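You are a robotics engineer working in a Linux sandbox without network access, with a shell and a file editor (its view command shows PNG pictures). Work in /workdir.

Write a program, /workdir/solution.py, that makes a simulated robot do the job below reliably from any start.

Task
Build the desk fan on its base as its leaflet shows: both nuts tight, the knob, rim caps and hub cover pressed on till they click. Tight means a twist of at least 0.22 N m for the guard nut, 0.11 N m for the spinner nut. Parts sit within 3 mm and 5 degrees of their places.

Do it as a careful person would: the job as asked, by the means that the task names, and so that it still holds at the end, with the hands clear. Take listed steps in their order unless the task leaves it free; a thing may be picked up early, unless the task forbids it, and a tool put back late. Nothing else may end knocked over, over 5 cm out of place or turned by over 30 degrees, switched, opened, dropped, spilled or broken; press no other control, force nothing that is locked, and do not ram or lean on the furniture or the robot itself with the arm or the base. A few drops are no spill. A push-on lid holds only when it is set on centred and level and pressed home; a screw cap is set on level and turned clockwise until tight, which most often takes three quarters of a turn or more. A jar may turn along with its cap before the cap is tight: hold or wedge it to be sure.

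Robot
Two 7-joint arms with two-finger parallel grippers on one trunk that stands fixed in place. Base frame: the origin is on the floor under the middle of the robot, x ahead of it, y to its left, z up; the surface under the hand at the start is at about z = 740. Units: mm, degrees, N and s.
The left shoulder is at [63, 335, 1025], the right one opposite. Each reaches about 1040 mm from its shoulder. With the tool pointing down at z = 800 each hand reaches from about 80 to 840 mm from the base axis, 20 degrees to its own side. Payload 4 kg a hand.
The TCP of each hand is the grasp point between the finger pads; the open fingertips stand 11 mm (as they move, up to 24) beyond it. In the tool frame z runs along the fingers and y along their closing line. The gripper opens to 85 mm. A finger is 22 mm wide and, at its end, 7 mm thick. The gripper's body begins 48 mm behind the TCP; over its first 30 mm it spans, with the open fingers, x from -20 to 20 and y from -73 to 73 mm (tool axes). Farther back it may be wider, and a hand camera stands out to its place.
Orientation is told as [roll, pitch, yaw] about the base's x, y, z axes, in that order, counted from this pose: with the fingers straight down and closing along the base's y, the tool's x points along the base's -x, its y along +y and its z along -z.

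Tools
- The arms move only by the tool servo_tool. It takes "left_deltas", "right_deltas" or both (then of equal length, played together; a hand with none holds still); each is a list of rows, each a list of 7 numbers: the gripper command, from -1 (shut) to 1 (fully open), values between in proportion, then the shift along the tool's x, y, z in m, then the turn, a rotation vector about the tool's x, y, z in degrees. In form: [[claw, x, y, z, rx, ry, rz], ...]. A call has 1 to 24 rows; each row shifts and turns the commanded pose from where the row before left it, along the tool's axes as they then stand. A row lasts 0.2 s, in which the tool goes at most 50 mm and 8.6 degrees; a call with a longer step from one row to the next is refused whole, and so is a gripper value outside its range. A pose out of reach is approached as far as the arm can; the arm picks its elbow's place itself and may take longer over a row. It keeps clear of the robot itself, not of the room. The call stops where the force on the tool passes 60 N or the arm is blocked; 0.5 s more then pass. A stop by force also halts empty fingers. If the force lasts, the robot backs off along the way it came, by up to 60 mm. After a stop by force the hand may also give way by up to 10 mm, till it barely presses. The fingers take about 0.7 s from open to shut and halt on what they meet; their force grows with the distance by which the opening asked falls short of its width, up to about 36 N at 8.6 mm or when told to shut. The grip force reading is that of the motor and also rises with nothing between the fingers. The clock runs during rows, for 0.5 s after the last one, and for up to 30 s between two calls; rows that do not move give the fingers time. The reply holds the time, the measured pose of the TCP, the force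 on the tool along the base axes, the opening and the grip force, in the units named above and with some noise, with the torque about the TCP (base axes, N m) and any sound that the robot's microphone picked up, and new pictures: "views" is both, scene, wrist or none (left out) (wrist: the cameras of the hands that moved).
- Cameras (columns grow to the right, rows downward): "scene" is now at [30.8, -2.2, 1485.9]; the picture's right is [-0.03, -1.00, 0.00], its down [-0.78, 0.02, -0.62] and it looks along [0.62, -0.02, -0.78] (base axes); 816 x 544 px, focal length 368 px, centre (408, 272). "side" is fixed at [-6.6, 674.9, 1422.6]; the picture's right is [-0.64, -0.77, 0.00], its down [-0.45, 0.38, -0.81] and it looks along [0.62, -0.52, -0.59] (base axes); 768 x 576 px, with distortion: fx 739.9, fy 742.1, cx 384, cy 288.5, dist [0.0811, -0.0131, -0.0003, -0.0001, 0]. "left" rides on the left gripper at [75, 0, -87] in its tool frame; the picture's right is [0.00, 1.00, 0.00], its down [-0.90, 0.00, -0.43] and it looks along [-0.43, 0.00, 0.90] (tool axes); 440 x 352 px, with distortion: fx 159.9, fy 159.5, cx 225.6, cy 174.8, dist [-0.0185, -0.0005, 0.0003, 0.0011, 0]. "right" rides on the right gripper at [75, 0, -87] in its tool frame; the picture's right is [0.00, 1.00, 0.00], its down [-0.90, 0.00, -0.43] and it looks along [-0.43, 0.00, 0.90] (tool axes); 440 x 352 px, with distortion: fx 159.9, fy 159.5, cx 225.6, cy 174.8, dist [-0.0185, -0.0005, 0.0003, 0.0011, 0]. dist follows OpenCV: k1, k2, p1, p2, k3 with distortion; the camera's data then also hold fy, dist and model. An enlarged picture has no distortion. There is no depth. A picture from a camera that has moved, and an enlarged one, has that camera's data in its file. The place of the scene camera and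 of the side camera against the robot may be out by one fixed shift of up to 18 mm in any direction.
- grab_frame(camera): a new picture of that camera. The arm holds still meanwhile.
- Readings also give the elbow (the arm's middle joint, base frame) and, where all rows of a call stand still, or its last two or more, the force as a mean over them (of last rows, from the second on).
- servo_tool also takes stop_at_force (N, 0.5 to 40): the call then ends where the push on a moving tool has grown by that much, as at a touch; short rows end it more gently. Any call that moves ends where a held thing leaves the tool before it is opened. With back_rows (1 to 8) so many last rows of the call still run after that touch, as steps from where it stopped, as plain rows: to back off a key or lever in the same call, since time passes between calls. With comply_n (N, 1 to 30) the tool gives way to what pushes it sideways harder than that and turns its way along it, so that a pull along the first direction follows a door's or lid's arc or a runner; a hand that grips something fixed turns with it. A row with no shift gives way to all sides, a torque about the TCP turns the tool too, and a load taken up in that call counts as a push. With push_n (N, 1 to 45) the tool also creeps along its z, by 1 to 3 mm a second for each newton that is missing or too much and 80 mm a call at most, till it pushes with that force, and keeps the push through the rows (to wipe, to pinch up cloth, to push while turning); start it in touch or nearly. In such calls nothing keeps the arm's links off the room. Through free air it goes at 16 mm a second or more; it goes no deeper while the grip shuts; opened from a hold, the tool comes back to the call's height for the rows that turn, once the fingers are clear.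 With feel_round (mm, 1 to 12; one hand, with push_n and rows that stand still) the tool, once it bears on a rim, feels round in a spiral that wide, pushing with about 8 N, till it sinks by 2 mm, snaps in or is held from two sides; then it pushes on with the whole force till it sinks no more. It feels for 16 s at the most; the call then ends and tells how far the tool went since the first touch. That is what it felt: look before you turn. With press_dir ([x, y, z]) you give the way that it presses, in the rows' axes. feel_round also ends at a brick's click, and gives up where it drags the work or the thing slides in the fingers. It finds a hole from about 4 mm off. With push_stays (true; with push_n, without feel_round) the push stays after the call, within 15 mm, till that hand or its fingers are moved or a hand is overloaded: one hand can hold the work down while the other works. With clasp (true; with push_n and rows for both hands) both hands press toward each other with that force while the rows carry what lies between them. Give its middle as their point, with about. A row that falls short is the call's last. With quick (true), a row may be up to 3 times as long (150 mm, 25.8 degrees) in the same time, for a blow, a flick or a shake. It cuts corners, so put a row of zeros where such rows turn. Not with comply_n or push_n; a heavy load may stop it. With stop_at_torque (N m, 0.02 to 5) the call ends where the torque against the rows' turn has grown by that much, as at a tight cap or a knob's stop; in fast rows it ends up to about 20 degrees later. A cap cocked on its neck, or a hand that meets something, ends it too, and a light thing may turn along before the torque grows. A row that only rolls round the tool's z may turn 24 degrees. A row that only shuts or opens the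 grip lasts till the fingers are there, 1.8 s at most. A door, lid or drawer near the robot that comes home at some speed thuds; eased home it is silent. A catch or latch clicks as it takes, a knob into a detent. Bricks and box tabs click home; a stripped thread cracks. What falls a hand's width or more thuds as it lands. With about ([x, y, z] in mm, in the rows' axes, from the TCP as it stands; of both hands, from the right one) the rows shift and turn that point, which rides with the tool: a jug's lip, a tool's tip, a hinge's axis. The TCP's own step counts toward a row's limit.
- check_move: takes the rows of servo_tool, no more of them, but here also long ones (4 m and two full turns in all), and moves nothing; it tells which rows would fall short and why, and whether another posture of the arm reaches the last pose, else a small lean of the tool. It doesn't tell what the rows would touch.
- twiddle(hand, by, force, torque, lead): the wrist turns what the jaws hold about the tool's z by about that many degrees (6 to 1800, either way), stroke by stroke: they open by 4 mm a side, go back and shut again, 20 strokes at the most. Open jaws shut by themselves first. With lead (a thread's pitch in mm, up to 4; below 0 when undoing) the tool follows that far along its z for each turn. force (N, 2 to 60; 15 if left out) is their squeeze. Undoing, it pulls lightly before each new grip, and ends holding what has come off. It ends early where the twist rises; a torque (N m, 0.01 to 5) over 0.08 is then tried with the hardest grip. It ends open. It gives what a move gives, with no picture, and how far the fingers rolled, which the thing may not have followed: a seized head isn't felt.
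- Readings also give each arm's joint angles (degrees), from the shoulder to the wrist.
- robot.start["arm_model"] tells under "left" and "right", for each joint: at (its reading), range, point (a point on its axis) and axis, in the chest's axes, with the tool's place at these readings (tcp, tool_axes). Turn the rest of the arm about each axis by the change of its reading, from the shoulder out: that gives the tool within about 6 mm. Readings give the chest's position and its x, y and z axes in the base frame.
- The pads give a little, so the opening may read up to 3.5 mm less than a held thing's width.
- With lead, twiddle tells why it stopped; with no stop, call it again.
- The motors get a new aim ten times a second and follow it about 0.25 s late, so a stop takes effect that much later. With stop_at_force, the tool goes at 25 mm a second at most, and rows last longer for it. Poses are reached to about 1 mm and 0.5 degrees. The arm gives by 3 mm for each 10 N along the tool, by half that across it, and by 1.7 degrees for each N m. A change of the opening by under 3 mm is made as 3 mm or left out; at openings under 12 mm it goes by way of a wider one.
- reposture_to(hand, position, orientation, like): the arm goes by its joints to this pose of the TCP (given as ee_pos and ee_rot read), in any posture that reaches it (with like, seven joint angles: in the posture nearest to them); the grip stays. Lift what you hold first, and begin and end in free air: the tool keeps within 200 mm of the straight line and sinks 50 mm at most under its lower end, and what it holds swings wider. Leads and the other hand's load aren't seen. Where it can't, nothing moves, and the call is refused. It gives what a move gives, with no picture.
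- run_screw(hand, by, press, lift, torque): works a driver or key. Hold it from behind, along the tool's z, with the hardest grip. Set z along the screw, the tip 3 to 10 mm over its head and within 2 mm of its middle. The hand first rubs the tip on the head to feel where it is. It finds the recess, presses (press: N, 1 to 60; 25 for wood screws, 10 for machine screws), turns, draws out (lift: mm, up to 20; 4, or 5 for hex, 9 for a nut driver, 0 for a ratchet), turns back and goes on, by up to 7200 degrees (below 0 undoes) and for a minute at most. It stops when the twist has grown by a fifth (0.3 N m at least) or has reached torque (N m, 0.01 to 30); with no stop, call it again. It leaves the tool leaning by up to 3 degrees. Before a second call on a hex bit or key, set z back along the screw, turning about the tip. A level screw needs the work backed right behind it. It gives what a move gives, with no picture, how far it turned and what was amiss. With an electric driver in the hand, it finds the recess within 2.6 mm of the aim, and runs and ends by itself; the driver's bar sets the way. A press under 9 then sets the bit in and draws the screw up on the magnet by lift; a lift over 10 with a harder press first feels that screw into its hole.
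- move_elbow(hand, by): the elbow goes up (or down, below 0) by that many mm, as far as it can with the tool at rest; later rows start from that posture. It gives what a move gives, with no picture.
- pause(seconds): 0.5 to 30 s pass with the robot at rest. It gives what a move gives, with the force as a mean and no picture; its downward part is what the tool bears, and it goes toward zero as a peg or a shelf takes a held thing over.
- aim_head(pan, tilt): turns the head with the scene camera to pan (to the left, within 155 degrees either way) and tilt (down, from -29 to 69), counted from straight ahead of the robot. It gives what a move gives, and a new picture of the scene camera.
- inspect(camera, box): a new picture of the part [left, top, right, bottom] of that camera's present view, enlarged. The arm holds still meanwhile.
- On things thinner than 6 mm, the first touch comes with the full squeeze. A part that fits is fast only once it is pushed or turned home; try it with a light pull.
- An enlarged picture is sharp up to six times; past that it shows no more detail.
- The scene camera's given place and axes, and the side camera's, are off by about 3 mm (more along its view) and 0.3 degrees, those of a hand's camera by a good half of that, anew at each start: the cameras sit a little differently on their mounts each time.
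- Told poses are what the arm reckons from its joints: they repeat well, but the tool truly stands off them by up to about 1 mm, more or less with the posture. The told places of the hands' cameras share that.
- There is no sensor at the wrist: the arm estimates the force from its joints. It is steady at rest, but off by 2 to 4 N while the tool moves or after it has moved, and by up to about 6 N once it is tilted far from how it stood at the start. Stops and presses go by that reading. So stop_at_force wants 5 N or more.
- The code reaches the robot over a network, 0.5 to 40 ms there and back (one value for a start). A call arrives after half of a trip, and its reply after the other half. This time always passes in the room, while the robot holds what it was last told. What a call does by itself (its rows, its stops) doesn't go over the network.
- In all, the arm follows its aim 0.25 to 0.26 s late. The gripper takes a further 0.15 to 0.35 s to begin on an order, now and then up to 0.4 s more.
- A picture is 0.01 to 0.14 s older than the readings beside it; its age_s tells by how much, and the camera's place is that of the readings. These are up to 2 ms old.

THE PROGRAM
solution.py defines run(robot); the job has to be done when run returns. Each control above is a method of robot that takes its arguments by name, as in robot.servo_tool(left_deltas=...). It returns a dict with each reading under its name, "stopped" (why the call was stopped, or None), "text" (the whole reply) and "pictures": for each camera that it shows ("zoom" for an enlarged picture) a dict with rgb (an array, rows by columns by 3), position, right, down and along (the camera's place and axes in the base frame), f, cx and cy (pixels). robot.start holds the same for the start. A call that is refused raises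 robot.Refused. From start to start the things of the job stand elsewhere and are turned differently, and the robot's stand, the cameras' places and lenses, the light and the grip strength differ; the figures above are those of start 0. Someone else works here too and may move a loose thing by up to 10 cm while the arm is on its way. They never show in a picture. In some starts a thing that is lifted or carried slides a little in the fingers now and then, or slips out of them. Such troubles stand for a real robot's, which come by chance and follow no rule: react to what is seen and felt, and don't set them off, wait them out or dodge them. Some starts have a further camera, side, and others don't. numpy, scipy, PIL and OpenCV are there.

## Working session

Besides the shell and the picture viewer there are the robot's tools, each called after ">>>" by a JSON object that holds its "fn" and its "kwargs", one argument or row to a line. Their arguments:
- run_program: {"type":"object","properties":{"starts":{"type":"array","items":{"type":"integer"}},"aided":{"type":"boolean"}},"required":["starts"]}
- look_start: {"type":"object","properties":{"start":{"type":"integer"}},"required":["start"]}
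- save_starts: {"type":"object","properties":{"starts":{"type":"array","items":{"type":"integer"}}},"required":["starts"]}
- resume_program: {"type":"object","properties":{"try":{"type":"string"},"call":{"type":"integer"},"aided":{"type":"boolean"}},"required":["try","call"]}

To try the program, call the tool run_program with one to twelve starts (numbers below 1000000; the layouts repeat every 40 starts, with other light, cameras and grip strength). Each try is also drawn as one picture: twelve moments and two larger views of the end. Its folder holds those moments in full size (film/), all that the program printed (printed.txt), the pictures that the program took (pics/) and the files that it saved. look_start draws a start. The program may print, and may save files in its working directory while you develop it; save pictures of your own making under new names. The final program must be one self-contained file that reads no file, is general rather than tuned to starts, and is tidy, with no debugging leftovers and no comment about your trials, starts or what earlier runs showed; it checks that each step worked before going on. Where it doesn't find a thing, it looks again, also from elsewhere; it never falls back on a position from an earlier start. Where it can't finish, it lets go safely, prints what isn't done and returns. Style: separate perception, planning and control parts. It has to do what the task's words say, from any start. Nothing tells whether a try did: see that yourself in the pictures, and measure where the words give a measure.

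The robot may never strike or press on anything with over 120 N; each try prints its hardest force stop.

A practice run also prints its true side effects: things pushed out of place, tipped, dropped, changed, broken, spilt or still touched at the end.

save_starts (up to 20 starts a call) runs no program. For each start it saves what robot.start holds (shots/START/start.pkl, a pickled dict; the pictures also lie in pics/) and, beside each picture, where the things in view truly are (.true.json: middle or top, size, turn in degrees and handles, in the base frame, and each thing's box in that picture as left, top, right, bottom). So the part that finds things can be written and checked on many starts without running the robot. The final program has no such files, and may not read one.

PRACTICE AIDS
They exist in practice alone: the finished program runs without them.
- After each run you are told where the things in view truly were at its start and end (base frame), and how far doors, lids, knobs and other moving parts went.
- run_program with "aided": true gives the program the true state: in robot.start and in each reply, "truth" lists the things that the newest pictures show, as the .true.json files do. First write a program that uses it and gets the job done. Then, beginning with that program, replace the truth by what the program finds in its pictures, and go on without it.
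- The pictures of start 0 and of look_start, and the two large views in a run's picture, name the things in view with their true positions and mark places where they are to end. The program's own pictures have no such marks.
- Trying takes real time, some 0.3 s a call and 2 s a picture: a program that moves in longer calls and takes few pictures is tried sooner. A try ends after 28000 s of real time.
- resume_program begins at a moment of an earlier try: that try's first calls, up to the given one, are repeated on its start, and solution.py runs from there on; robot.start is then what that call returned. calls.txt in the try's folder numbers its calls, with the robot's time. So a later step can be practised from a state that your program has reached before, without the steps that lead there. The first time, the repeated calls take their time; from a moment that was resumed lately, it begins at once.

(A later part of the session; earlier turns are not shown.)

>>> {"fn": "run_program", "kwargs": {
  "starts": [0,1,2,4,5,7,10,12,15,17,18,25],
  "aided": true
}}

```text
start 0: the program ran to its end; ended at 357 s after 244 calls; force stops 0; side effects: none; picture: runs/054_start0/film.png
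truly, at the start (base frame, mm): desk fan base middle [599.0, 59.0, 818.0], turned -82.0 degrees; pegged fan guard middle [623.0, 307.0, 770.0], turned -82.0 degrees; fan propeller middle [545.0, -171.0, 757.0], turned -91.0 degrees; domed fan guard middle [640.0, -323.0, 767.0], turned -91.0 degrees; guard nut middle [657.0, 453.0, 750.0], turned -82.0 degrees; spinner nut middle [587.0, 443.0, 751.0], turned -82.0 degrees; rim cap middle [480.0, 371.0, 751.0], turned -82.0 degrees; rim cap middle [487.0, 322.0, 751.0], turned -82.0 degrees; rim cap middle [495.0, 273.0, 751.0], turned -82.0 degrees; rim cap middle [502.0, 223.0, 751.0], turned -82.0 degrees; hub cover middle [711.0, -127.0, 752.0], turned -105.0 degrees; fan speed knob middle [474.0, 429.0, 752.0], turned 113.0 degrees; fan nuts tray middle [587.0, 342.0, 745.0], turned -82.0 degrees; fan blade tray middle [599.0, -250.0, 745.0], turned -91.0 degrees; teal t-shirt middle [864.0, 193.0, 788.0], its own corners (two of the hem, then the upper outer ends) [[770.0, 184.0, 749.0], [874.0, 212.0, 746.0], [783.0, 64.0, 756.0], [795.0, 252.0, 745.0]], the middle of its top edge [974.0, 160.0, 749.0], 12% lying open; laundry tub middle [872.0, 170.0, 782.0], turned -90.0 degrees
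truly, at the end (base frame, mm): desk fan base middle [480.0, 18.0, 818.0], turned -82.0 degrees; pegged fan guard middle [510.0, 23.0, 866.0], turned -82.0 degrees; fan propeller middle [529.0, -20.0, 878.0], turned -62.0 degrees; domed fan guard middle [640.0, -323.0, 767.0], turned -91.0 degrees; guard nut middle [510.0, 23.0, 857.0], turned -124.0 degrees; spinner nut middle [587.0, 443.0, 751.0], turned -82.0 degrees; rim cap middle [480.0, 371.0, 751.0], turned -82.0 degrees; rim cap middle [487.0, 322.0, 751.0], turned -82.0 degrees; rim cap middle [495.0, 273.0, 751.0], turned -82.0 degrees; rim cap middle [502.0, 223.0, 751.0], turned -82.0 degrees; hub cover middle [711.0, -127.0, 752.0], turned -105.0 degrees; fan speed knob middle [474.0, 429.0, 752.0], turned 113.0 degrees; stock card middle [90.0, -567.0, 851.0], turned -176.0 degrees; fan nuts tray middle [587.0, 342.0, 745.0], turned -82.0 degrees
drop 1 propeller: rel [-13.  47. 138.] tilt 15
FAILED: the propeller is not where it was
Not done: propeller.

start 1: the program ran to its end; ended at 276 s after 175 calls; force stops 0; side effects: none; picture: runs/054_start1/film.png
truly, at the start (base frame, mm): desk fan base middle [611.0, 68.0, 818.0], turned -83.0 degrees; pegged fan guard middle [619.0, 277.0, 770.0], turned -87.0 degrees; fan propeller middle [561.0, -136.0, 757.0], turned -89.0 degrees; domed fan guard middle [662.0, -283.0, 767.0], turned -89.0 degrees; guard nut middle [665.0, 420.0, 750.0], turned -87.0 degrees; spinner nut middle [596.0, 416.0, 751.0], turned -87.0 degrees; rim cap middle [482.0, 354.0, 751.0], turned -87.0 degrees; rim cap middle [485.0, 304.0, 751.0], turned -87.0 degrees; rim cap middle [488.0, 254.0, 751.0], turned -87.0 degrees; rim cap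 middle [490.0, 204.0, 751.0], turned -87.0 degrees; hub cover middle [533.0, -302.0, 752.0], turned 40.0 degrees; fan speed knob middle [492.0, 528.0, 748.0], turned -92.0 degrees; fan nuts tray middle [586.0, 315.0, 745.0], turned -87.0 degrees; fan blade tray middle [617.0, -212.0, 745.0], turned -89.0 degrees
truly, at the end (base frame, mm): desk fan base middle [469.0, 39.0, 818.0], turned -83.0 degrees; pegged fan guard middle [500.0, 42.0, 866.0], turned -174.0 degrees; fan propeller middle [561.0, -136.0, 757.0], turned -89.0 degrees; domed fan guard middle [662.0, -283.0, 767.0], turned -89.0 degrees; guard nut middle [665.0, 420.0, 750.0], turned -87.0 degrees; spinner nut middle [596.0, 416.0, 751.0], turned -87.0 degrees; rim cap middle [482.0, 354.0, 751.0], turned -87.0 degrees; rim cap middle [485.0, 304.0, 751.0], turned -87.0 degrees; rim cap middle [488.0, 254.0, 751.0], turned -87.0 degrees; rim cap middle [490.0, 204.0, 751.0], turned -87.0 degrees; hub cover middle [533.0, -302.0, 752.0], turned 40.0 degrees; fan speed knob middle [492.0, 528.0, 748.0], turned -92.0 degrees; stock card middle [90.0, -567.0, 851.0], turned -176.0 degrees; fan nuts tray middle [586.0, 315.0, 745.0], turned -87.0 degrees
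drop 1 pegged guard: rel [-111. -151.   34.] tilt 4
drop 2 pegged guard: rel [-116. -220.   30.] tilt 0

start 2: the program ran to its end; ended at 133 s after 81 calls; force stops 0; side effects: none; picture: runs/054_start2/film.png
truly, at the start (base frame, mm): desk fan base middle [679.0, 25.0, 818.0], turned -97.0 degrees; pegged fan guard middle [691.0, 235.0, 770.0], turned -90.0 degrees; fan propeller middle [486.0, -182.0, 757.0], turned 36.0 degrees; domed fan guard middle [685.0, -359.0, 767.0], turned -91.0 degrees; guard nut middle [746.0, 375.0, 750.0], turned -90.0 degrees; spinner nut middle [676.0, 375.0, 751.0], turned -90.0 degrees; rim cap middle [559.0, 320.0, 751.0], turned -90.0 degrees; rim cap middle [559.0, 270.0, 751.0], turned -90.0 degrees; rim cap middle [559.0, 220.0, 751.0], turned -90.0 degrees; rim cap middle [559.0, 170.0, 751.0], turned -90.0 degrees; hub cover middle [554.0, -393.0, 752.0], turned -39.0 degrees; fan speed knob middle [586.0, 485.0, 748.0], turned 10.0 degrees; fan nuts tray middle [661.0, 275.0, 745.0], turned -90.0 degrees; fan blade tray middle [644.0, -286.0, 745.0], turned -91.0 degrees
truly, at the end (base frame, mm): desk fan base middle [498.0, 5.0, 818.0], turned -97.0 degrees; pegged fan guard middle [529.0, 1.0, 866.0], turned -96.0 degrees; fan propeller middle [486.0, -182.0, 757.0], turned 36.0 degrees; domed fan guard middle [685.0, -359.0, 767.0], turned -91.0 degrees; guard nut middle [746.0, 375.0, 750.0], turned -90.0 degrees; spinner nut middle [676.0, 375.0, 751.0], turned -90.0 degrees; rim cap middle [559.0, 320.0, 751.0], turned -90.0 degrees; rim cap middle [559.0, 270.0, 751.0], turned -90.0 degrees; rim cap middle [559.0, 220.0, 751.0], turned -90.0 degrees; rim cap middle [559.0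, 170.0, 751.0], turned -90.0 degrees; hub cover middle [554.0, -393.0, 752.0], turned -39.0 degrees; fan speed knob middle [586.0, 485.0, 748.0], turned 10.0 degrees; stock card middle [140.0, -617.0, 851.0], turned -176.0 degrees

start 4: the program ran to its end; ended at 341 s after 239 calls; force stops 0; side effects: none; picture: runs/054_start4/film.png
truly, at the start (base frame, mm): desk fan base middle [633.0, 71.0, 818.0], turned -78.0 degrees; pegged fan guard middle [621.0, 281.0, 770.0], turned -90.0 degrees; fan propeller middle [533.0, -135.0, 757.0], turned -78.0 degrees; domed fan guard middle [635.0, -308.0, 767.0], turned -89.0 degrees; guard nut middle [675.0, 421.0, 750.0], turned -90.0 degrees; spinner nut middle [605.0, 421.0, 751.0], turned -90.0 degrees; rim cap middle [488.0, 365.0, 751.0], turned -90.0 degrees; rim cap middle [489.0, 315.0, 751.0], turned -90.0 degrees; rim cap middle [489.0, 265.0, 751.0], turned -90.0 degrees; rim cap middle [489.0, 215.0, 751.0], turned -90.0 degrees; hub cover middle [509.0, -356.0, 752.0], turned 177.0 degrees; fan speed knob middle [474.0, 527.0, 748.0], turned 132.0 degrees; fan blade tray middle [591.0, -236.0, 745.0], turned -89.0 degrees; fan nuts tray middle [591.0, 321.0, 745.0], turned -90.0 degrees; desk fan leaflet middle [863.0, -219.0, 873.0], turned -92.0 degrees
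truly, at the end (base frame, mm): desk fan base middle [483.0, 19.0, 818.0], turned -78.0 degrees; pegged fan guard middle [621.0, 103.0, 780.0], turned -69.0 degrees; fan propeller middle [533.0, -135.0, 757.0], turned -78.0 degrees; domed fan guard middle [635.0, -308.0, 767.0], turned -89.0 degrees; guard nut middle [675.0, 421.0, 750.0], turned -90.0 degrees; spinner nut middle [605.0, 421.0, 751.0], turned -90.0 degrees; rim cap middle [488.0, 365.0, 751.0], turned -90.0 degrees; rim cap middle [489.0, 315.0, 751.0], turned -90.0 degrees; rim cap middle [489.0, 265.0, 751.0], turned -90.0 degrees; rim cap middle [489.0, 215.0, 751.0], turned -90.0 degrees; hub cover middle [509.0, -356.0, 752.0], turned 177.0 degrees; fan speed knob middle [474.0, 527.0, 748.0], turned 132.0 degrees; stock card middle [90.0, -567.0, 851.0], turned -176.0 degrees; fan nuts tray middle [591.0, 321.0, 745.0], turned -90.0 degrees
drop 1 pegged guard: rel [-121.  -55.   40.] tilt 14
FAILED: no pegged guard is in sight
Not done: pegged guard.

start 5: the program ran to its end; ended at 371 s after 244 calls; force stops 0; side effects: none; picture: runs/054_start5/film.png
truly, at the start (base frame, mm): desk fan base middle [679.0, 15.0, 818.0], turned 103.0 degrees; pegged fan guard middle [709.0, 267.0, 770.0], turned -87.0 degrees; fan propeller middle [654.0, -214.0, 757.0], turned -97.0 degrees; domed fan guard middle [734.0, -374.0, 767.0], turned -97.0 degrees; guard nut middle [757.0, 409.0, 750.0], turned -87.0 degrees; spinner nut middle [687.0, 406.0, 751.0], turned -87.0 degrees; rim cap middle [573.0, 345.0, 751.0], turned -87.0 degrees; rim cap middle [576.0, 295.0, 751.0], turned -87.0 degrees; rim cap middle [578.0, 245.0, 751.0], turned -87.0 degrees; rim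 cap middle [581.0, 195.0, 751.0], turned -87.0 degrees; hub cover middle [621.0, -348.0, 752.0], turned 175.0 degrees; fan speed knob middle [581.0, 431.0, 752.0], turned 43.0 degrees; fan nuts tray middle [677.0, 305.0, 745.0], turned -87.0 degrees
truly, at the end (base frame, mm): desk fan base middle [559.0, 5.0, 818.0], turned 103.0 degrees; pegged fan guard middle [529.0, -1.0, 866.0], turned -78.0 degrees; fan propeller middle [532.0, -8.0, 876.0], turned -63.0 degrees; domed fan guard middle [528.0, -1.0, 900.0], turned -78.0 degrees; guard nut middle [529.0, -1.0, 857.0], turned -127.0 degrees; spinner nut middle [687.0, 406.0, 751.0], turned -87.0 degrees; rim cap middle [573.0, 345.0, 751.0], turned -87.0 degrees; rim cap middle [576.0, 295.0, 751.0], turned -87.0 degrees; rim cap middle [578.0, 245.0, 751.0], turned -87.0 degrees; rim cap middle [581.0, 195.0, 751.0], turned -87.0 degrees; hub cover middle [621.0, -348.0, 752.0], turned 175.0 degrees; fan speed knob middle [581.0, 431.0, 752.0], turned 43.0 degrees; stock card middle [190.0, -617.0, 851.0], turned -176.0 degrees
drop 1 domed guard: rel [  55. -289.   37.] tilt 6
drop 2 domed guard: rel [  32. -210.   33.] tilt 4

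start 7: the program ran to its end; ended at 445 s after 306 calls; force stops 0; side effects: none; picture: runs/054_start7/film.png
truly, at the start (base frame, mm): desk fan base middle [592.0, 62.0, 818.0], turned -89.0 degrees; pegged fan guard middle [641.0, 285.0, 770.0], turned -90.0 degrees; fan propeller middle [542.0, -139.0, 757.0], turned -86.0 degrees; domed fan guard middle [651.0, -281.0, 767.0], turned -86.0 degrees; guard nut middle [696.0, 425.0, 750.0], turned -90.0 degrees; spinner nut middle [626.0, 425.0, 751.0], turned -90.0 degrees; rim cap middle [509.0, 370.0, 751.0], turned -90.0 degrees; rim cap middle [509.0, 320.0, 751.0], turned -90.0 degrees; rim cap middle [509.0, 270.0, 751.0], turned -90.0 degrees; rim cap middle [509.0, 220.0, 751.0], turned -90.0 degrees; hub cover middle [505.0, -264.0, 752.0], turned 127.0 degrees; fan speed knob middle [552.0, 515.0, 748.0], turned 99.0 degrees; fan blade tray middle [603.0, -212.0, 745.0], turned -86.0 degrees; desk fan leaflet middle [876.0, -247.0, 873.0], turned -88.0 degrees; fan nuts tray middle [611.0, 325.0, 745.0], turned -90.0 degrees
truly, at the end (base frame, mm): desk fan base middle [463.0, 44.0, 818.0], turned -89.0 degrees; pegged fan guard middle [498.0, 38.0, 869.0], turned -106.0 degrees; fan propeller middle [498.0, 38.0, 876.0], turned -59.0 degrees; domed fan guard middle [564.0, -160.0, 767.0], turned 103.0 degrees; guard nut middle [494.0, 45.0, 857.0], turned -138.0 degrees; spinner nut middle [626.0, 425.0, 751.0], turned -90.0 degrees; rim cap middle [509.0, 370.0, 751.0], turned -90.0 degrees; rim cap middle [509.0, 320.0, 751.0], turned -90.0 degrees; rim cap middle [509.0, 270.0, 751.0], turned -90.0 degrees; rim cap middle [509.0, 220.0, 751.0], turned -90.0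 degrees; hub cover middle [505.0, -264.0, 752.0], turned 127.0 degrees; fan speed knob middle [552.0, 515.0, 748.0], turned 99.0 degrees; stock card middle [90.0, -567.0, 851.0], turned -176.0 degrees; fan nuts tray middle [611.0, 325.0, 745.0], turned -90.0 degrees
drop 1 domed guard: rel [-65. 206.  27.] tilt 180
FAILED: no domed guard is in sight
Not done: domed guard.

start 10: the program ran to its end; ended at 262 s after 165 calls; force stops 0; side effects: none; picture: runs/054_start10/film.png
truly, at the start (base frame, mm): desk fan base middle [602.0, 39.0, 818.0], turned -90.0 degrees; pegged fan guard middle [621.0, 230.0, 770.0], turned -91.0 degrees; fan propeller middle [553.0, -158.0, 757.0], turned -94.0 degrees; domed fan guard middle [639.0, -314.0, 767.0], turned -94.0 degrees; guard nut middle [678.0, 369.0, 750.0], turned -91.0 degrees; spinner nut middle [608.0, 370.0, 751.0], turned -91.0 degrees; rim cap middle [490.0, 317.0, 751.0], turned -91.0 degrees; rim cap middle [489.0, 267.0, 751.0], turned -91.0 degrees; rim cap middle [489.0, 217.0, 751.0], turned -91.0 degrees; rim cap middle [488.0, 167.0, 751.0], turned -91.0 degrees; hub cover middle [501.0, -353.0, 752.0], turned -35.0 degrees; fan speed knob middle [535.0, 484.0, 748.0], turned 25.0 degrees; fan blade tray middle [602.0, -239.0, 745.0], turned -94.0 degrees; fan nuts tray middle [591.0, 270.0, 745.0], turned -91.0 degrees; desk fan leaflet middle [875.0, -280.0, 873.0], turned -90.0 degrees
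truly, at the end (base frame, mm): desk fan base middle [463.0, 39.0, 818.0], turned -90.0 degrees; pegged fan guard middle [494.0, 39.0, 866.0], turned -90.0 degrees; fan propeller middle [496.0, 32.0, 876.0], turned -80.0 degrees; domed fan guard middle [494.0, 39.0, 900.0], turned -90.0 degrees; guard nut middle [494.0, 39.0, 857.0], turned -140.0 degrees; spinner nut middle [608.0, 370.0, 751.0], turned -91.0 degrees; rim cap middle [490.0, 317.0, 751.0], turned -91.0 degrees; rim cap middle [489.0, 267.0, 751.0], turned -91.0 degrees; rim cap middle [489.0, 217.0, 751.0], turned -91.0 degrees; rim cap middle [488.0, 167.0, 751.0], turned -91.0 degrees; hub cover middle [501.0, -353.0, 752.0], turned -35.0 degrees; fan speed knob middle [535.0, 484.0, 748.0], turned 25.0 degrees; stock card middle [90.0, -617.0, 851.0], turned -176.0 degrees; fan nuts tray middle [591.0, 270.0, 745.0], turned -91.0 degrees
drop 1 domed guard: rel [  0.   1. 160.] tilt 0

start 12: the program ran to its end; ended at 253 s after 163 calls; force stops 0; side effects: none; picture: runs/054_start12/film.png
truly, at the start (base frame, mm): desk fan base middle [574.0, 90.0, 818.0], turned -91.0 degrees; pegged fan guard middle [641.0, 285.0, 770.0], turned -90.0 degrees; fan propeller middle [554.0, -122.0, 757.0], turned -94.0 degrees; domed fan guard middle [643.0, -278.0, 767.0], turned -94.0 degrees; guard nut middle [696.0, 425.0, 750.0], turned -90.0 degrees; spinner nut middle [626.0, 425.0, 751.0], turned -90.0 degrees; rim cap middle [509.0, 370.0, 751.0], turned -90.0 degrees; rim cap middle [509.0, 320.0, 751.0], turned -90.0 degrees; rim cap middle [509.0, 270.0, 751.0], turned -90.0 degrees; rim cap middle [509.0, 220.0, 751.0], turned -90.0 degrees; hub cover middle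 [515.0, -322.0, 752.0], turned -82.0 degrees; fan speed knob middle [458.0, 494.0, 748.0], turned -136.0 degrees; fan nuts tray middle [611.0, 325.0, 745.0], turned -90.0 degrees; fan blade tray middle [604.0, -203.0, 745.0], turned -94.0 degrees
truly, at the end (base frame, mm): desk fan base middle [456.0, 50.0, 818.0], turned -91.0 degrees; pegged fan guard middle [419.0, -96.0, 773.0], turned -114.0 degrees; fan propeller middle [541.0, -121.0, 760.0], turned -86.0 degrees; domed fan guard middle [643.0, -278.0, 767.0], turned -94.0 degrees; guard nut middle [696.0, 425.0, 750.0], turned -90.0 degrees; spinner nut middle [626.0, 425.0, 751.0], turned -90.0 degrees; rim cap middle [509.0, 370.0, 751.0], turned -90.0 degrees; rim cap middle [509.0, 320.0, 751.0], turned -90.0 degrees; rim cap middle [509.0, 270.0, 751.0], turned -90.0 degrees; rim cap middle [509.0, 220.0, 751.0], turned -90.0 degrees; hub cover middle [515.0, -322.0, 752.0], turned -82.0 degrees; fan speed knob middle [458.0, 494.0, 748.0], turned -136.0 degrees; stock card middle [90.0, -567.0, 851.0], turned -176.0 degrees; fan nuts tray middle [611.0, 325.0, 745.0], turned -90.0 degrees
drop 1 pegged guard: rel [ 66. 146.  33.] tilt 7
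FAILED: the pegged guard is not where it was
Not done: pegged guard.

start 15: the program ran to its end; ended at 345 s after 235 calls; force stops 0; side effects: none; picture: runs/054_start15/film.png
truly, at the start (base frame, mm): desk fan base middle [688.0, 20.0, 818.0], turned 95.0 degrees; pegged fan guard middle [660.0, 240.0, 770.0], turned -91.0 degrees; fan propeller middle [589.0, -214.0, 757.0], turned -86.0 degrees; domed fan guard middle [698.0, -356.0, 767.0], turned -86.0 degrees; guard nut middle [718.0, 379.0, 750.0], turned -91.0 degrees; spinner nut middle [648.0, 380.0, 751.0], turned -91.0 degrees; rim cap middle [530.0, 328.0, 751.0], turned -91.0 degrees; rim cap middle [529.0, 278.0, 751.0], turned -91.0 degrees; rim cap middle [527.0, 228.0, 751.0], turned -91.0 degrees; rim cap middle [526.0, 178.0, 751.0], turned -91.0 degrees; hub cover middle [715.0, -216.0, 752.0], turned -56.0 degrees; fan speed knob middle [518.0, 494.0, 748.0], turned 76.0 degrees; fan nuts tray middle [631.0, 281.0, 745.0], turned -91.0 degrees; fan blade tray middle [650.0, -288.0, 745.0], turned -86.0 degrees
truly, at the end (base frame, mm): desk fan base middle [559.0, 6.0, 818.0], turned 95.0 degrees; pegged fan guard middle [528.0, 4.0, 866.0], turned -84.0 degrees; fan propeller middle [530.0, -3.0, 876.0], turned -69.0 degrees; domed fan guard middle [533.0, -1.0, 915.0], turned 4.0 degrees; guard nut middle [528.0, 4.0, 857.0], turned -129.0 degrees; spinner nut middle [648.0, 380.0, 751.0], turned -91.0 degrees; rim cap middle [530.0, 328.0, 751.0], turned -91.0 degrees; rim cap middle [529.0, 278.0, 751.0], turned -91.0 degrees; rim cap middle [527.0, 228.0, 751.0], turned -91.0 degrees; rim cap middle [526.0, 178.0, 751.0], turned -91.0 degrees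; hub cover middle [715.0, -216.0, 752.0], turned -56.0 degrees; fan speed knob middle [518.0, 494.0, 748.0], turned 76.0 degrees; stock card middle [140.0, -617.0, 851.0], turned -176.0 degrees
drop 1 domed guard: rel [  5.  -5. 175.] tilt 0
FAILED: the fan is not in sight
Not done: domed guard.

start 17: the program ran to its end; ended at 223 s after 143 calls; force stops 0; side effects: none; picture: runs/054_start17/film.png
truly, at the start (base frame, mm): desk fan base middle [573.0, -75.0, 818.0], turned -96.0 degrees; pegged fan guard middle [641.0, 135.0, 770.0], turned -90.0 degrees; fan propeller middle [552.0, -323.0, 757.0], turned -92.0 degrees; domed fan guard middle [645.0, -476.0, 767.0], turned -92.0 degrees; guard nut middle [696.0, 275.0, 750.0], turned -90.0 degrees; spinner nut middle [626.0, 275.0, 751.0], turned -90.0 degrees; rim cap middle [509.0, 220.0, 751.0], turned -90.0 degrees; rim cap middle [509.0, 170.0, 751.0], turned -90.0 degrees; rim cap middle [509.0, 120.0, 751.0], turned -90.0 degrees; rim cap middle [509.0, 70.0, 751.0], turned -90.0 degrees; hub cover middle [524.0, -510.0, 752.0], turned 180.0 degrees; fan speed knob middle [557.0, 408.0, 748.0], turned 21.0 degrees; fan blade tray middle [604.0, -402.0, 745.0], turned -92.0 degrees; fan nuts tray middle [611.0, 175.0, 745.0], turned -90.0 degrees
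truly, at the end (base frame, mm): desk fan base middle [455.0, -45.0, 818.0], turned -96.0 degrees; pegged fan guard middle [486.0, -48.0, 866.0], turned -96.0 degrees; fan propeller middle [490.0, -55.0, 876.0], turned -62.0 degrees; domed fan guard middle [487.0, -48.0, 900.0], turned -6.0 degrees; guard nut middle [486.0, -48.0, 857.0], turned -125.0 degrees; spinner nut middle [626.0, 275.0, 751.0], turned -90.0 degrees; rim cap middle [509.0, 220.0, 751.0], turned -90.0 degrees; rim cap middle [509.0, 170.0, 751.0], turned -90.0 degrees; rim cap middle [509.0, 120.0, 751.0], turned -90.0 degrees; rim cap middle [509.0, 70.0, 751.0], turned -90.0 degrees; hub cover middle [524.0, -510.0, 752.0], turned 180.0 degrees; fan speed knob middle [557.0, 408.0, 748.0], turned 21.0 degrees; fan blade tray middle [604.0, -402.0, 745.0], turned -92.0 degrees

start 18: the program ran to its end; ended at 134 s after 94 calls; force stops 0; side effects: none; picture: runs/054_start18/film.png
truly, at the start (base frame, mm): desk fan base middle [626.0, -69.0, 818.0], turned -84.0 degrees; pegged fan guard middle [691.0, 135.0, 770.0], turned -90.0 degrees; fan propeller middle [586.0, -323.0, 757.0], turned -89.0 degrees; domed fan guard middle [686.0, -471.0, 767.0], turned -89.0 degrees; guard nut middle [746.0, 275.0, 750.0], turned -90.0 degrees; spinner nut middle [676.0, 275.0, 751.0], turned -90.0 degrees; rim cap middle [559.0, 220.0, 751.0], turned -90.0 degrees; rim cap middle [559.0, 170.0, 751.0], turned -90.0 degrees; rim cap middle [559.0, 120.0, 751.0], turned -90.0 degrees; rim cap middle [559.0, 70.0, 751.0], turned -90.0 degrees; hub cover middle [527.0, -491.0, 752.0], turned 12.0 degrees; fan speed knob middle [526.0, 382.0, 748.0], turned 102.0 degrees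; fan nuts tray middle [661.0, 175.0, 745.0], turned -90.0 degrees; fan blade tray middle [642.0, -399.0, 745.0], turned -89.0 degrees
truly, at the end (base frame, mm): desk fan base middle [456.0, -59.0, 818.0], turned -84.0 degrees; pegged fan guard middle [691.0, 135.0, 770.0], turned -90.0 degrees; fan propeller middle [586.0, -323.0, 757.0], turned -89.0 degrees; domed fan guard middle [686.0, -471.0, 767.0], turned -89.0 degrees; guard nut middle [746.0, 275.0, 750.0], turned -90.0 degrees; spinner nut middle [676.0, 275.0, 751.0], turned -90.0 degrees; rim cap middle [559.0, 220.0, 751.0], turned -90.0 degrees; rim cap middle [559.0, 170.0, 751.0], turned -90.0 degrees; rim cap middle [559.0, 120.0, 751.0], turned -90.0 degrees; rim cap middle [559.0, 70.0, 751.0], turned -90.0 degrees; hub cover middle [527.0, -491.0, 752.0], turned 12.0 degrees; fan speed knob middle [526.0, 382.0, 748.0], turned 102.0 degrees; stock card middle [140.0, -717.0, 851.0], turned -176.0 degrees; fan blade tray middle [642.0, -399.0, 745.0], turned -89.0 degrees
FAILED: the fan is not in sight
Not done: pegged guard, guard nut, propeller, domed guard.

start 25: the program ran to its end; ended at 158 s after 101 calls; force stops 0; side effects: none; picture: runs/054_start25/film.png
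truly, at the start (base frame, mm): desk fan base middle [572.0, 44.0, 818.0], turned -89.0 degrees; pegged fan guard middle [608.0, 278.0, 770.0], turned -85.0 degrees; fan propeller middle [532.0, -195.0, 757.0], turned -85.0 degrees; domed fan guard middle [642.0, -335.0, 767.0], turned -85.0 degrees; guard nut middle [651.0, 422.0, 750.0], turned -85.0 degrees; spinner nut middle [581.0, 416.0, 751.0], turned -85.0 degrees; rim cap middle [469.0, 352.0, 751.0], turned -85.0 degrees; rim cap middle [473.0, 302.0, 751.0], turned -85.0 degrees; rim cap middle [477.0, 252.0, 751.0], turned -85.0 degrees; rim cap middle [481.0, 202.0, 751.0], turned -85.0 degrees; hub cover middle [506.0, -420.0, 752.0], turned -120.0 degrees; fan speed knob middle [471.0, 425.0, 752.0], turned 19.0 degrees; fan nuts tray middle [574.0, 315.0, 745.0], turned -85.0 degrees; fan blade tray middle [593.0, -267.0, 745.0], turned -85.0 degrees
truly, at the end (base frame, mm): desk fan base middle [492.0, 17.0, 818.0], turned -90.0 degrees; pegged fan guard middle [523.0, 18.0, 866.0], turned -89.0 degrees; fan propeller middle [532.0, -195.0, 757.0], turned -85.0 degrees; domed fan guard middle [642.0, -335.0, 767.0], turned -85.0 degrees; guard nut middle [651.0, 422.0, 750.0], turned -85.0 degrees; spinner nut middle [581.0, 416.0, 751.0], turned -85.0 degrees; rim cap middle [469.0, 352.0, 751.0], turned -85.0 degrees; rim cap middle [473.0, 302.0, 751.0], turned -85.0 degrees; rim cap middle [477.0, 252.0, 751.0], turned -85.0 degrees; rim cap middle [481.0, 202.0, 751.0], turned -85.0 degrees; hub cover middle [506.0, -420.0, 752.0], turned -120.0 degrees; fan speed knob middle [471.0, 425.0, 752.0], turned 19.0 degrees; stock card middle [90.0, -617.0, 851.0], turned -176.0 degrees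; fan nuts tray middle [574.0, 315.0, 745.0], turned -85.0 degrees
drop 1 pegged guard: rel [ -1.   0. 126.] tilt 0
```

```bash
cd /workdir && cat runs/054_start18/trace.txt | head -80 && ls runs/054_start18 && cat runs/054_start18/printed.txt | tail -30
```

```text
[  14.2 #7]    o001_locate_base_base [668.2 -73.4 740. ] yaw -174.7 tilt 0.0 s 0.65 moved [ 4.2 -1.4  0. ] err [11.4 -7.6  0. ] yaw -0.7 cpu 0.7
[  20.2 #10]    o002_locate_base [657.3 -64.6 740. ] yaw -173.9 tilt 0.0 s 0.93 moved [-10.9   8.8  -0. ] err [ 0.5  1.2 -0. ] yaw 0.1 cpu 0.1
[  20.2 #10]    loose [('pegged guard', [692.0, 138.0]), ('domed guard', [692.0, -474.0]), ('propeller', [588.0, -318.0]), ('guard nut', [742.0, 276.0])]
[  20.2 #10]    true  [('pegged fa', [691.0, 135.0, 770.0], 0)]
[  20.2 #10]    head mount [-8.   5.7 12.3]
[  20.2 #10] draw_base_near
[  20.2 #10] take right base
[  22.8 #12]    o003_locate_base [657.6 -64.9 740. ] yaw -174.0 tilt 0.0 s 0.93 moved [ 0.2 -0.4 -0. ] err [ 0.7  0.8 -0. ] yaw -0.0 cpu 0.1
[  24.5 #14]    o004_locate_base [657.4 -64.7 740. ] yaw -173.9 tilt 0.0 s 0.92 moved [-0.2  0.2 -0. ] err [ 0.6  1.1 -0. ] yaw 0.1 cpu 0.1
[  29.9 #16]    lowered right touch False at [ 0.  -0.5 -0.5] F [-1.   0.1 -1.8] foot 
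[  31.0 #17]    gripped [657.1 -64.7 868.4] [  0.    0.3 -83.7] w 28.0 wrist 56 grasp [ -0.7   0.  128.4]
[  42.1 #22] calibrate right
[  45.2 #26]    o005_locate_base [488.7 -53.6 740. ] yaw -173.9 tilt 0.0 s 0.57 moved [ 1.3  1.  -0. ] err [ 1.8  2.2 -0. ] yaw 0.1 cpu 0.1
[  53.2 #31]    o006_locate_base [487.2 -59.3 740. ] yaw -174.9 tilt 0.0 s 0.44 moved [-1.5 -5.7 -0. ] err [ 0.4 -3.5 -0. ] yaw -0.9 cpu 0.1
[  53.2 #32]    o007_locate_base [544.7  -2.2 740. ] yaw 176.2 tilt 0.0 s 0.40 moved [56.  51.4 -0. ] err [57.9 53.5 -0. ] yaw -9.8 cpu 0.2
[  53.2 #32] >>> Trouble the fan is not in sight
[  53.2 #32]    STATE 32
[  53.2 #32] free_hands
[  60.4 #37]    (move repeated) right [ 400. -480. 1090.] [0.4 0.4 0. ] [-24.   8.   0.  89.   0.  82.   1.]
[  60.4 #37] survey
[  61.4 #40]    o008_locate_base [486.5 -55.4 740. ] yaw -173.6 tilt 0.0 s 0.86 moved [-2.1 -1.8  0. ] err [-0.3  0.4 -0. ] yaw 0.4 cpu 0.1
[  61.4 #40]    loose [('pegged guard', [692.0, 138.0]), ('domed guard', [692.0, -474.0]), ('propeller', [588.0, -318.0]), ('guard nut', [740.0, 276.0])]
[  61.4 #40]    true  [('pegged fa', [691.0, 135.0, 770.0], 0)]
[  61.4 #40] calibrate right
[  68.5 #44]    o009_locate_base [488.6 -54.1 740. ] yaw -174.1 tilt 0.0 s 0.62 moved [ 2.1  1.3 -0. ] err [ 1.8  1.7 -0. ] yaw -0.1 cpu 0.1
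[  76.5 #49]    o010_locate_base [487.2 -59.5 740. ] yaw -174.9 tilt 0.0 s 0.45 moved [-1.5 -5.3 -0. ] err [ 0.3 -3.7 -0. ] yaw -0.9 cpu 0.1
[  76.5 #50]    o011_locate_base [545.6  -4.3 740. ] yaw 175.4 tilt 0.0 s 0.44 moved [56.9 49.8 -0. ] err [58.7 51.4 -0. ] yaw -10.6 cpu 0.2
[  76.5 #50] >>> Trouble the fan is not in sight
[  76.5 #50]    STATE 50
[  76.5 #50] free_hands
[  83.7 #55]    (move repeated) right [ 400. -480. 1090.] [0.9 0.2 0.2] [-8.  8. 19. 90. -2. 82.  4.]
[  83.7 #55] survey
[  84.8 #58]    o012_locate_base [486.5 -55.4 740. ] yaw -173.6 tilt 0.0 s 0.86 moved [-2.1 -1.3  0. ] err [-0.3  0.4 -0. ] yaw 0.4 cpu 0.1
[  84.8 #58]    loose [('pegged guard', [692.0, 138.0]), ('domed guard', [692.0, -474.0]), ('propeller', [588.0, -318.0]), ('guard nut', [740.0, 276.0])]
[  84.8 #58]    true  [('pegged fa', [691.0, 135.0, 770.0], 0)]
[  84.8 #58] calibrate right
[  91.9 #62]    o013_locate_base [488.4 -54.  740. ] yaw -174.0 tilt 0.0 s 0.59 moved [ 1.8  1.4 -0. ] err [ 1.5  1.8 -0. ] yaw 0.0 cpu 0.1
[  99.9 #67]    o014_locate_base [486.9 -59.4 740. ] yaw -174.8 tilt 0.0 s 0.46 moved [-1.5 -5.4 -0. ] err [ 0.  -3.6 -0. ] yaw -0.8 cpu 0.1
[  99.9 #68]    o015_locate_base [546.   -3.8 740. ] yaw 178.6 tilt 0.0 s 0.44 moved [57.6 50.2 -0. ] err [59.2 52.  -0. ] yaw -7.4 cpu 0.3
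[  99.9 #68] >>> Trouble the fan is not in sight
[  99.9 #68]    STATE 68
[  99.9 #68] free_hands
[ 107.0 #73]    (move repeated) right [ 400. -480. 1090.] [ 0.4  1.1 -0.5] [ 4.  9. 32. 90. -4. 83.  6.]
[ 108.3 #74]    right_elbow right [ 400.3 -478.9 1089.6] [-2.  8. 26. 90. -4. 83.  5.]
[ 108.3 #74] survey
[ 109.3 #77]    o016_locate_base [486.5 -55.4 740. ] yaw -173.7 tilt 0.0 s 0.85 moved [-1.8 -1.4  0. ] err [-0.3  0.4 -0. ] yaw 0.3 cpu 0.1
[ 109.3 #77]    loose [('pegged guard', [692.0, 138.0]), ('domed guard', [692.0, -474.0]), ('propeller', [588.0, -318.0]), ('guard nut', [740.0, 276.0])]
[ 109.3 #77]    true  [('pegged fa', [691.0, 135.0, 770.0], 0)]
[ 109.3 #77] calibrate right
[ 116.0 #79]    (move repeated) right [486.5 -55.4 985. ] [ 0.9 -0.2  0.6] [ 24.  31. -14.  77.   7.  73.  85.]
[ 117.5 #82]    o017_locate_base [488.5 -53.9 740. ] yaw -174.0 tilt 0.0 s 0.62 moved [ 1.9  1.5 -0. ] err [ 1.6  1.8 -0. ] yaw -0.0 cpu 0.1
[ 125.5 #87]    o018_locate_base [486.8 -59.1 740. ] yaw -174.7 tilt 0.0 s 0.44 moved [-1.6 -5.2 -0. ] err [-0.  -3.3 -0. ] yaw -0.7 cpu 0.1
[ 125.5 #88]    o019_locate_base [546.4  -3.4 740. ] yaw 178.8 tilt 0.0 s 0.45 moved [57.9 50.5 -0. ] err [59.6 52.4 -0. ] yaw -7.2 cpu 0.3
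[ 125.5 #88] >>> Trouble the fan is not in sight
[ 125.5 #88] >>> FAILED: the fan is not in sight
[ 125.5 #88] >>> Not done: pegged guard, guard nut, propeller, domed guard.
[ 125.5 #88]    STATE 88
[ 125.5 #88] free_hands
[ 132.8 #93]    (move repeated) right [ 400. -480. 1090.] [ 0.4 -0.1  1.2] [ 6.  9. 36. 90. -5. 83.  8.]
[ 134.2 #94]    right_elbow right [ 400.6 -479.8 1091.6] [-2.  8. 26. 90. -4. 83.  6.]
calls.txt
film
film.png
o001_locate_base_base.jpg
o001_locate_base_base.pkl
o002_locate_base.jpg
o002_locate_base.pkl
o003_locate_base.jpg
o003_locate_base.pkl
o004_locate_base.jpg
o004_locate_base.pkl
o005_locate_base.jpg
o005_locate_base.pkl
o006_locate_base.jpg
o006_locate_base.pkl
o007_locate_base.jpg
o007_locate_base.pkl
o008_locate_base.jpg
o008_locate_base.pkl
o009_locate_base.jpg
o009_locate_base.pkl
o010_locate_base.jpg
o010_locate_base.pkl
o011_locate_base.jpg
o011_locate_base.pkl
o012_locate_base.jpg
o012_locate_base.pkl
o013_locate_base.jpg
o013_locate_base.pkl
o014_locate_base.jpg
o014_locate_base.pkl
o015_locate_base.jpg
o015_locate_base.pkl
o016_locate_base.jpg
o016_locate_base.pkl
o017_locate_base.jpg
o017_locate_base.pkl
o018_locate_base.jpg
o018_locate_base.pkl
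o019_locate_base.jpg
o019_locate_base.pkl
pics
printed.txt
solution.py
state_32.pkl.gz
state_50.pkl.gz
state_68.pkl.gz
state_88.pkl.gz
trace.txt
FAILED: the fan is not in sight
Not done: pegged guard, guard nut, propeller, domed guard.
```

```bash
cd /workdir && wc -l src/*.py && cat src/a_head.py src/c_parts.py
```

```text
   92 src/a_head.py
  139 src/b_solids.py
  139 src/c_parts.py
  205 src/d_fit.py
  229 src/e_survey.py
  140 src/f_measure.py
  400 src/g_plan.py
  316 src/h_control.py
  525 src/z_job.py
 2185 total
"""Builds the desk fan on its base, in the order of its leaflet.

Layout: geometry helpers, the shapes of the parts, perception, planning,
control, and the job itself. Lengths are in mm, angles in degrees, forces in N.
"""
import itertools

import cv2
import numpy as np
from scipy import ndimage
from scipy.spatial.transform import Rotation


# ============================================================================
# Geometry
# ============================================================================

UP = np.array([0.0, 0.0, 1.0])
FINGERS_DOWN = np.diag([-1.0, 1.0, -1.0])


def unit(v):
    v = np.asarray(v, float)
    return v / np.maximum(np.linalg.norm(v, axis=-1, keepdims=True), 1e-9)


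def turn(rotvec):
    return Rotation.from_rotvec(np.asarray(rotvec, float), degrees=True).as_matrix()


def rotvec_of(matrix):
    return Rotation.from_matrix(matrix).as_rotvec(degrees=True)


def wrap(angle, period=360.0):
    return (angle + period / 2) % period - period / 2


def heading(angle):
    return np.array([np.cos(np.radians(angle)), np.sin(np.radians(angle)), 0.0])


def bearing(v):
    return float(np.degrees(np.arctan2(v[1], v[0])))


class Pose:
    """A rigid placement: rotation R, then shift p."""

    def __init__(self, p=(0, 0, 0), R=None):
        self.p = np.array(p, float)
        self.R = np.eye(3) if R is None else np.array(R, float)

    @staticmethod
    def level(p, yaw=0.0):
        return Pose(p, turn(UP * yaw))

    def __matmul__(self, other):
        return Pose(self.p + self.R @ other.p, self.R @ other.R)

    def __call__(self, points):
        return np.asarray(points, float) @ self.R.T + self.p

    def inverse(self):
        return Pose(-self.R.T @ self.p, self.R.T)

    def shifted(self, shift):
        return Pose(self.p + shift, self.R)

    def nudged(self, step):
        """Shifted by step[:3] and turned about its own origin by step[3:]."""
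        return Pose(self.p + step[:3], turn(step[3:]) @ self.R)

    @property
    def yaw(self):
        return bearing(self.R[:, 0])

    @property
    def tilt(self):
        return float(np.degrees(np.arccos(np.clip(self.R[2, 2], -1, 1))))


def tool_pose(point, yaw, lean=0.0):
    """Fingers down, turned by yaw, then leant about their closing line."""
    return Pose(point, turn(UP * yaw) @ turn([0, lean, 0]) @ FINGERS_DOWN)


def yaw_and_tilt(tool):
    """Splits the tool's attitude into a yaw and a following turn about a level axis."""
    axis = np.cross(-UP, tool.R[:, 2])
    tilt = unit(axis) * np.degrees(np.arctan2(np.linalg.norm(axis), -tool.R[2, 2]))
    return bearing((turn(-tilt) @ tool.R @ FINGERS_DOWN)[:, 0]), tilt


class Part:
    """What is known of a part.

    solids: its shape. veil: the space that its fine wires fill. marks: rings by which it is
    spotted from afar (tone, height, inner and outer radius, the share of that tone that rules
    the part out, the share that suits it). period: it looks the same after this turn, 0 if round.
    width: the opening that holds it. tips: the height of the fingertips over its foot.
    spare: how much higher they still get a hold. holds: where on it the fingers can close;
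    on its axis if None.

    A plug has a socket in its foot. Once dropped it may be lying or inverted; these stances
    are parts of their own, whose upright is the plug.
    """

    def __init__(self, name, solids, marks, radius, height, width, tips=2.5, period=0.0,
                 veil=(), holds=None):
        self.name, self.solids, self.marks = name, solids, marks
        self.cover = list(solids) + list(veil)
        self.radius, self.height, self.period = radius, height, period
        self.width, self.tips, self.holds = width, tips, holds
        self.spare = min(8.0, height - 4 - tips)
        self.tone, self.upright = marks[0][0], self
        self.socket = self.lying = self.inverted = None

    @property
    def fallen(self):
        return self.upright is not self

    def bounds(self, pose, margin=6.0):
        """Points round the part, to frame a picture."""
        return pose([heading(angle) * (self.radius + margin) + UP * z
                     for angle in range(0, 360, 30) for z in (0, self.height)])


def _round_part(name, tone, radius, height, width, bore=0.0, rounding=(1.2, 0.3)):
    outside = (radius + 3, radius + 7, 0.8, 0.35)
    marks = [(tone, height, max(bore + 2, radius - 7), radius - 1.5, 0.45, 0.9),
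             (tone, height, *outside), (tone, 0, *outside),
             (tone, height, 0, bore - 5, 0.9, 0.3) if bore else (tone, 2, 0, radius - 3, 0.45, 0.9)]
    solids = [Tube(tone, radius, 0, height, bore, rounding=rounding)]
    return Part(name, solids, marks, radius, height, width)


def _plug(name, tone, radius, height, width, socket):
    """A plug with its fallen stances.

    Lying, it has its socket toward +x and is held with the fingertips under its axis.
    If it is as long as it is wide, it can then be held by its ends too.
    """
    plug = _round_part(name, tone, radius, height, width)
    on_side = Turned(plug.solids[0], Pose((height / 2, 0, radius), turn([0, -90, 0])))
    on_top = Turned(plug.solids[0], Pose((0, 0, height), turn([180, 0, 0])))
    ways = (0, 180, 90, -90) if abs(height - width) < 1 else (0, 180)
    plug.lying = Part(name, [on_side], plug.marks, np.hypot(radius, height / 2), 2 * radius, width,
                      tips=max(radius - 7, 2.5), period=180,
                      holds=[Pose(R=turn(UP * way)) for way in ways])
    plug.lying.spare = radius - 1.5 - plug.lying.tips
    plug.inverted = Part(name, [on_top], plug.marks, radius, height, width)
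    plug.socket, plug.lying.upright, plug.inverted.upright = socket, plug, plug
    return plug


def _veil(radius, z):
    return Tube(NOTHING, radius, z, z + 0.5, sharp=False)


PEG_CIRCLE = 90.0
PEG_ANGLES = (45, 135, 225, 315)
SPINDLE = np.array([105.4, 0.0, 0.0])
PLATE_CORNERS = [(x, y) for x in (-35.3, 97.7) for y in (-31.5, 31.5)]

BASE = Part(
    "base",
    [Block(WHITE, (96.5, 31.5), 0, 28.2, at=(31.2, 0), rounding=1.5),
     Block(WHITE, (66.5, 61.5), 0, 28.2, at=(31.2, 0), rounding=1.5),
     *[Tube(WHITE, 30, 0, 28.2, at=corner, rounding=1.5) for corner in PLATE_CORNERS],
     Tube(STEEL, 3, 28, 38.5, at=SPINDLE, rounding=2),
     Tube(WHITE, 32.6, 45, 100.3, rounding=2),
     Block(WHITE, (15, 5), 28, 86, at=(0, 43), sharp=False),
     Block(WHITE, (15, 5), 28, 86, at=(0, -43), sharp=False),
     Block(NAVY, (9, 52), 62, 80, sharp=False),
     Block(NAVY, (18.1, 18.1), 100, 101.8, rounding=0.3),
     Tube(NAVY, 13.75, 101.8, 117.6, rounding=1.5),
     Tube(STEEL, 6, 117.6, 121),
     Tube(STEEL, 3, 121, 156.5, rounding=1)],
    [(NAVY, 104, 0, 15, 0.3, 0.9), (WHITE, 100, 26, 31, 0.2, 0.9), (WHITE, 28, 48, 58, 0.2, 0.8)],
    radius=135, height=157, width=27.0, tips=105, period=360)

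REAR_GUARD = Part(
    "pegged guard",
    [Tube(NAVY, 81.1, 18, 36, bore=77.9), Wire(NAVY, 47, 2.3, 1), Wire(NAVY, 64, 2.3, 1),
     *[Block(NAVY, (5.75, 30), 0, 4, at=heading(a) * 24.25, yaw=a) for a in (0, 90, 180, 270)],
     *[Block(NAVY, (9, 7.8), 30, 36, at=heading(a) * 89, yaw=a, rounding=0.5) for a in PEG_ANGLES],
     *[Tube(NAVY, 2.9, 36, 51.3, at=heading(a) * PEG_CIRCLE, rounding=2) for a in PEG_ANGLES]],
    [(NAVY, 27, 77, 82, 0.4, 1), (NAVY, 3, 26, 29, 0.3, 1), (NAVY, 36, 104, 112, 0.9, 0.3)],
    radius=98, height=52, width=4.7, tips=21, period=90, veil=[_veil(78, 0)],
    holds=[Pose.level(heading(a) * 79.4, a + side)
           for a in range(0, 360, 90) for side in (90, -90)])

DOME = Part(
    "domed guard",
    [Tube(WHITE, 81, 0, 16, bore=77.7), Wire(WHITE, 40, 33, 1), Wire(WHITE, 62, 33, 1),
     Tube(WHITE, 21, 32, 34), Tube(WHITE, 14.2, 34, 47, rounding=0.5),
     *[Tube(WHITE, 9.4, 0, 6, 3.5, heading(a) * PEG_CIRCLE, 0.5) for a in PEG_ANGLES]],
    [(WHITE, 14, 77, 81, 0.3, 0.9), (WHITE, 47, 0, 12, 0.4, 1), (WHITE, 8, 106, 114, 0.7, 0.2)],
    radius=100, height=47, width=30.1, tips=36, period=90, veil=[_veil(78, 15), _veil(64, 31)])

PROPELLER = Part(
    "propeller",
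    [Tube(AZURE, 18.9, 0, 26, rounding=0.5), Tube(AZURE, 70, 1, 13, sharp=False),
     Tube(NAVY, 3.25, 25.9, 26.1)],
    [(AZURE, 26, 6, 17, 0.3, 1), (AZURE, 8, 40, 62, 0.15, 0.6), (AZURE, 8, 76, 100, 0.4, 0)],
    radius=70, height=26, width=38.1, tips=15.5)
PROPELLER.cover[1] = Tube(NOTHING, 70, 1, 13)    # between its blades, anything may show

GUARD_NUT = _round_part("guard nut", WHITE, 23.3, 12.6, 45.6, bore=14.4, rounding=(0.5, 0))
KNOB = _plug("knob", NAVY, 13.88, 16, 27.6, socket=3.3)
SPINNER = _plug("spinner nut", ORANGE, 12.96, 15, 25.7, socket=3.3)
RIM_CAP = _plug("rim cap", ORANGE, 7.42, 15, 14.9, socket=3.3)
HUB_COVER = _plug("hub cover", NAVY, 20.97, 17, 41.2, socket=14.5)


def fingertip(opening):
    """How far the fingertips stand beyond the TCP."""
    return float(np.sqrt(57.0 ** 2 - ((opening - 11) / 2) ** 2) - 32.3)


def hand_solids(opening):
    """The gripper in the tool frame as its camera sees it, a little oversize."""
    tip, half = fingertip(opening), opening / 2
    solids = [Block(HAND, (22, 45), -90, -44, sharp=False)]
    for side in (1, -1):
        solids += [
            Block(HAND, (12, 6), tip - 38, tip + 0.7, at=(0, side * (half + 5.3)), sharp=False),
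            Block(HAND, (15, 12), tip - 45, tip - 14, at=(0, side * (half + 15)), sharp=False),
            Block(HAND, (21, 35), -80, tip - 40, at=(0, side * (half + 33)), sharp=False)]
    return solids
```

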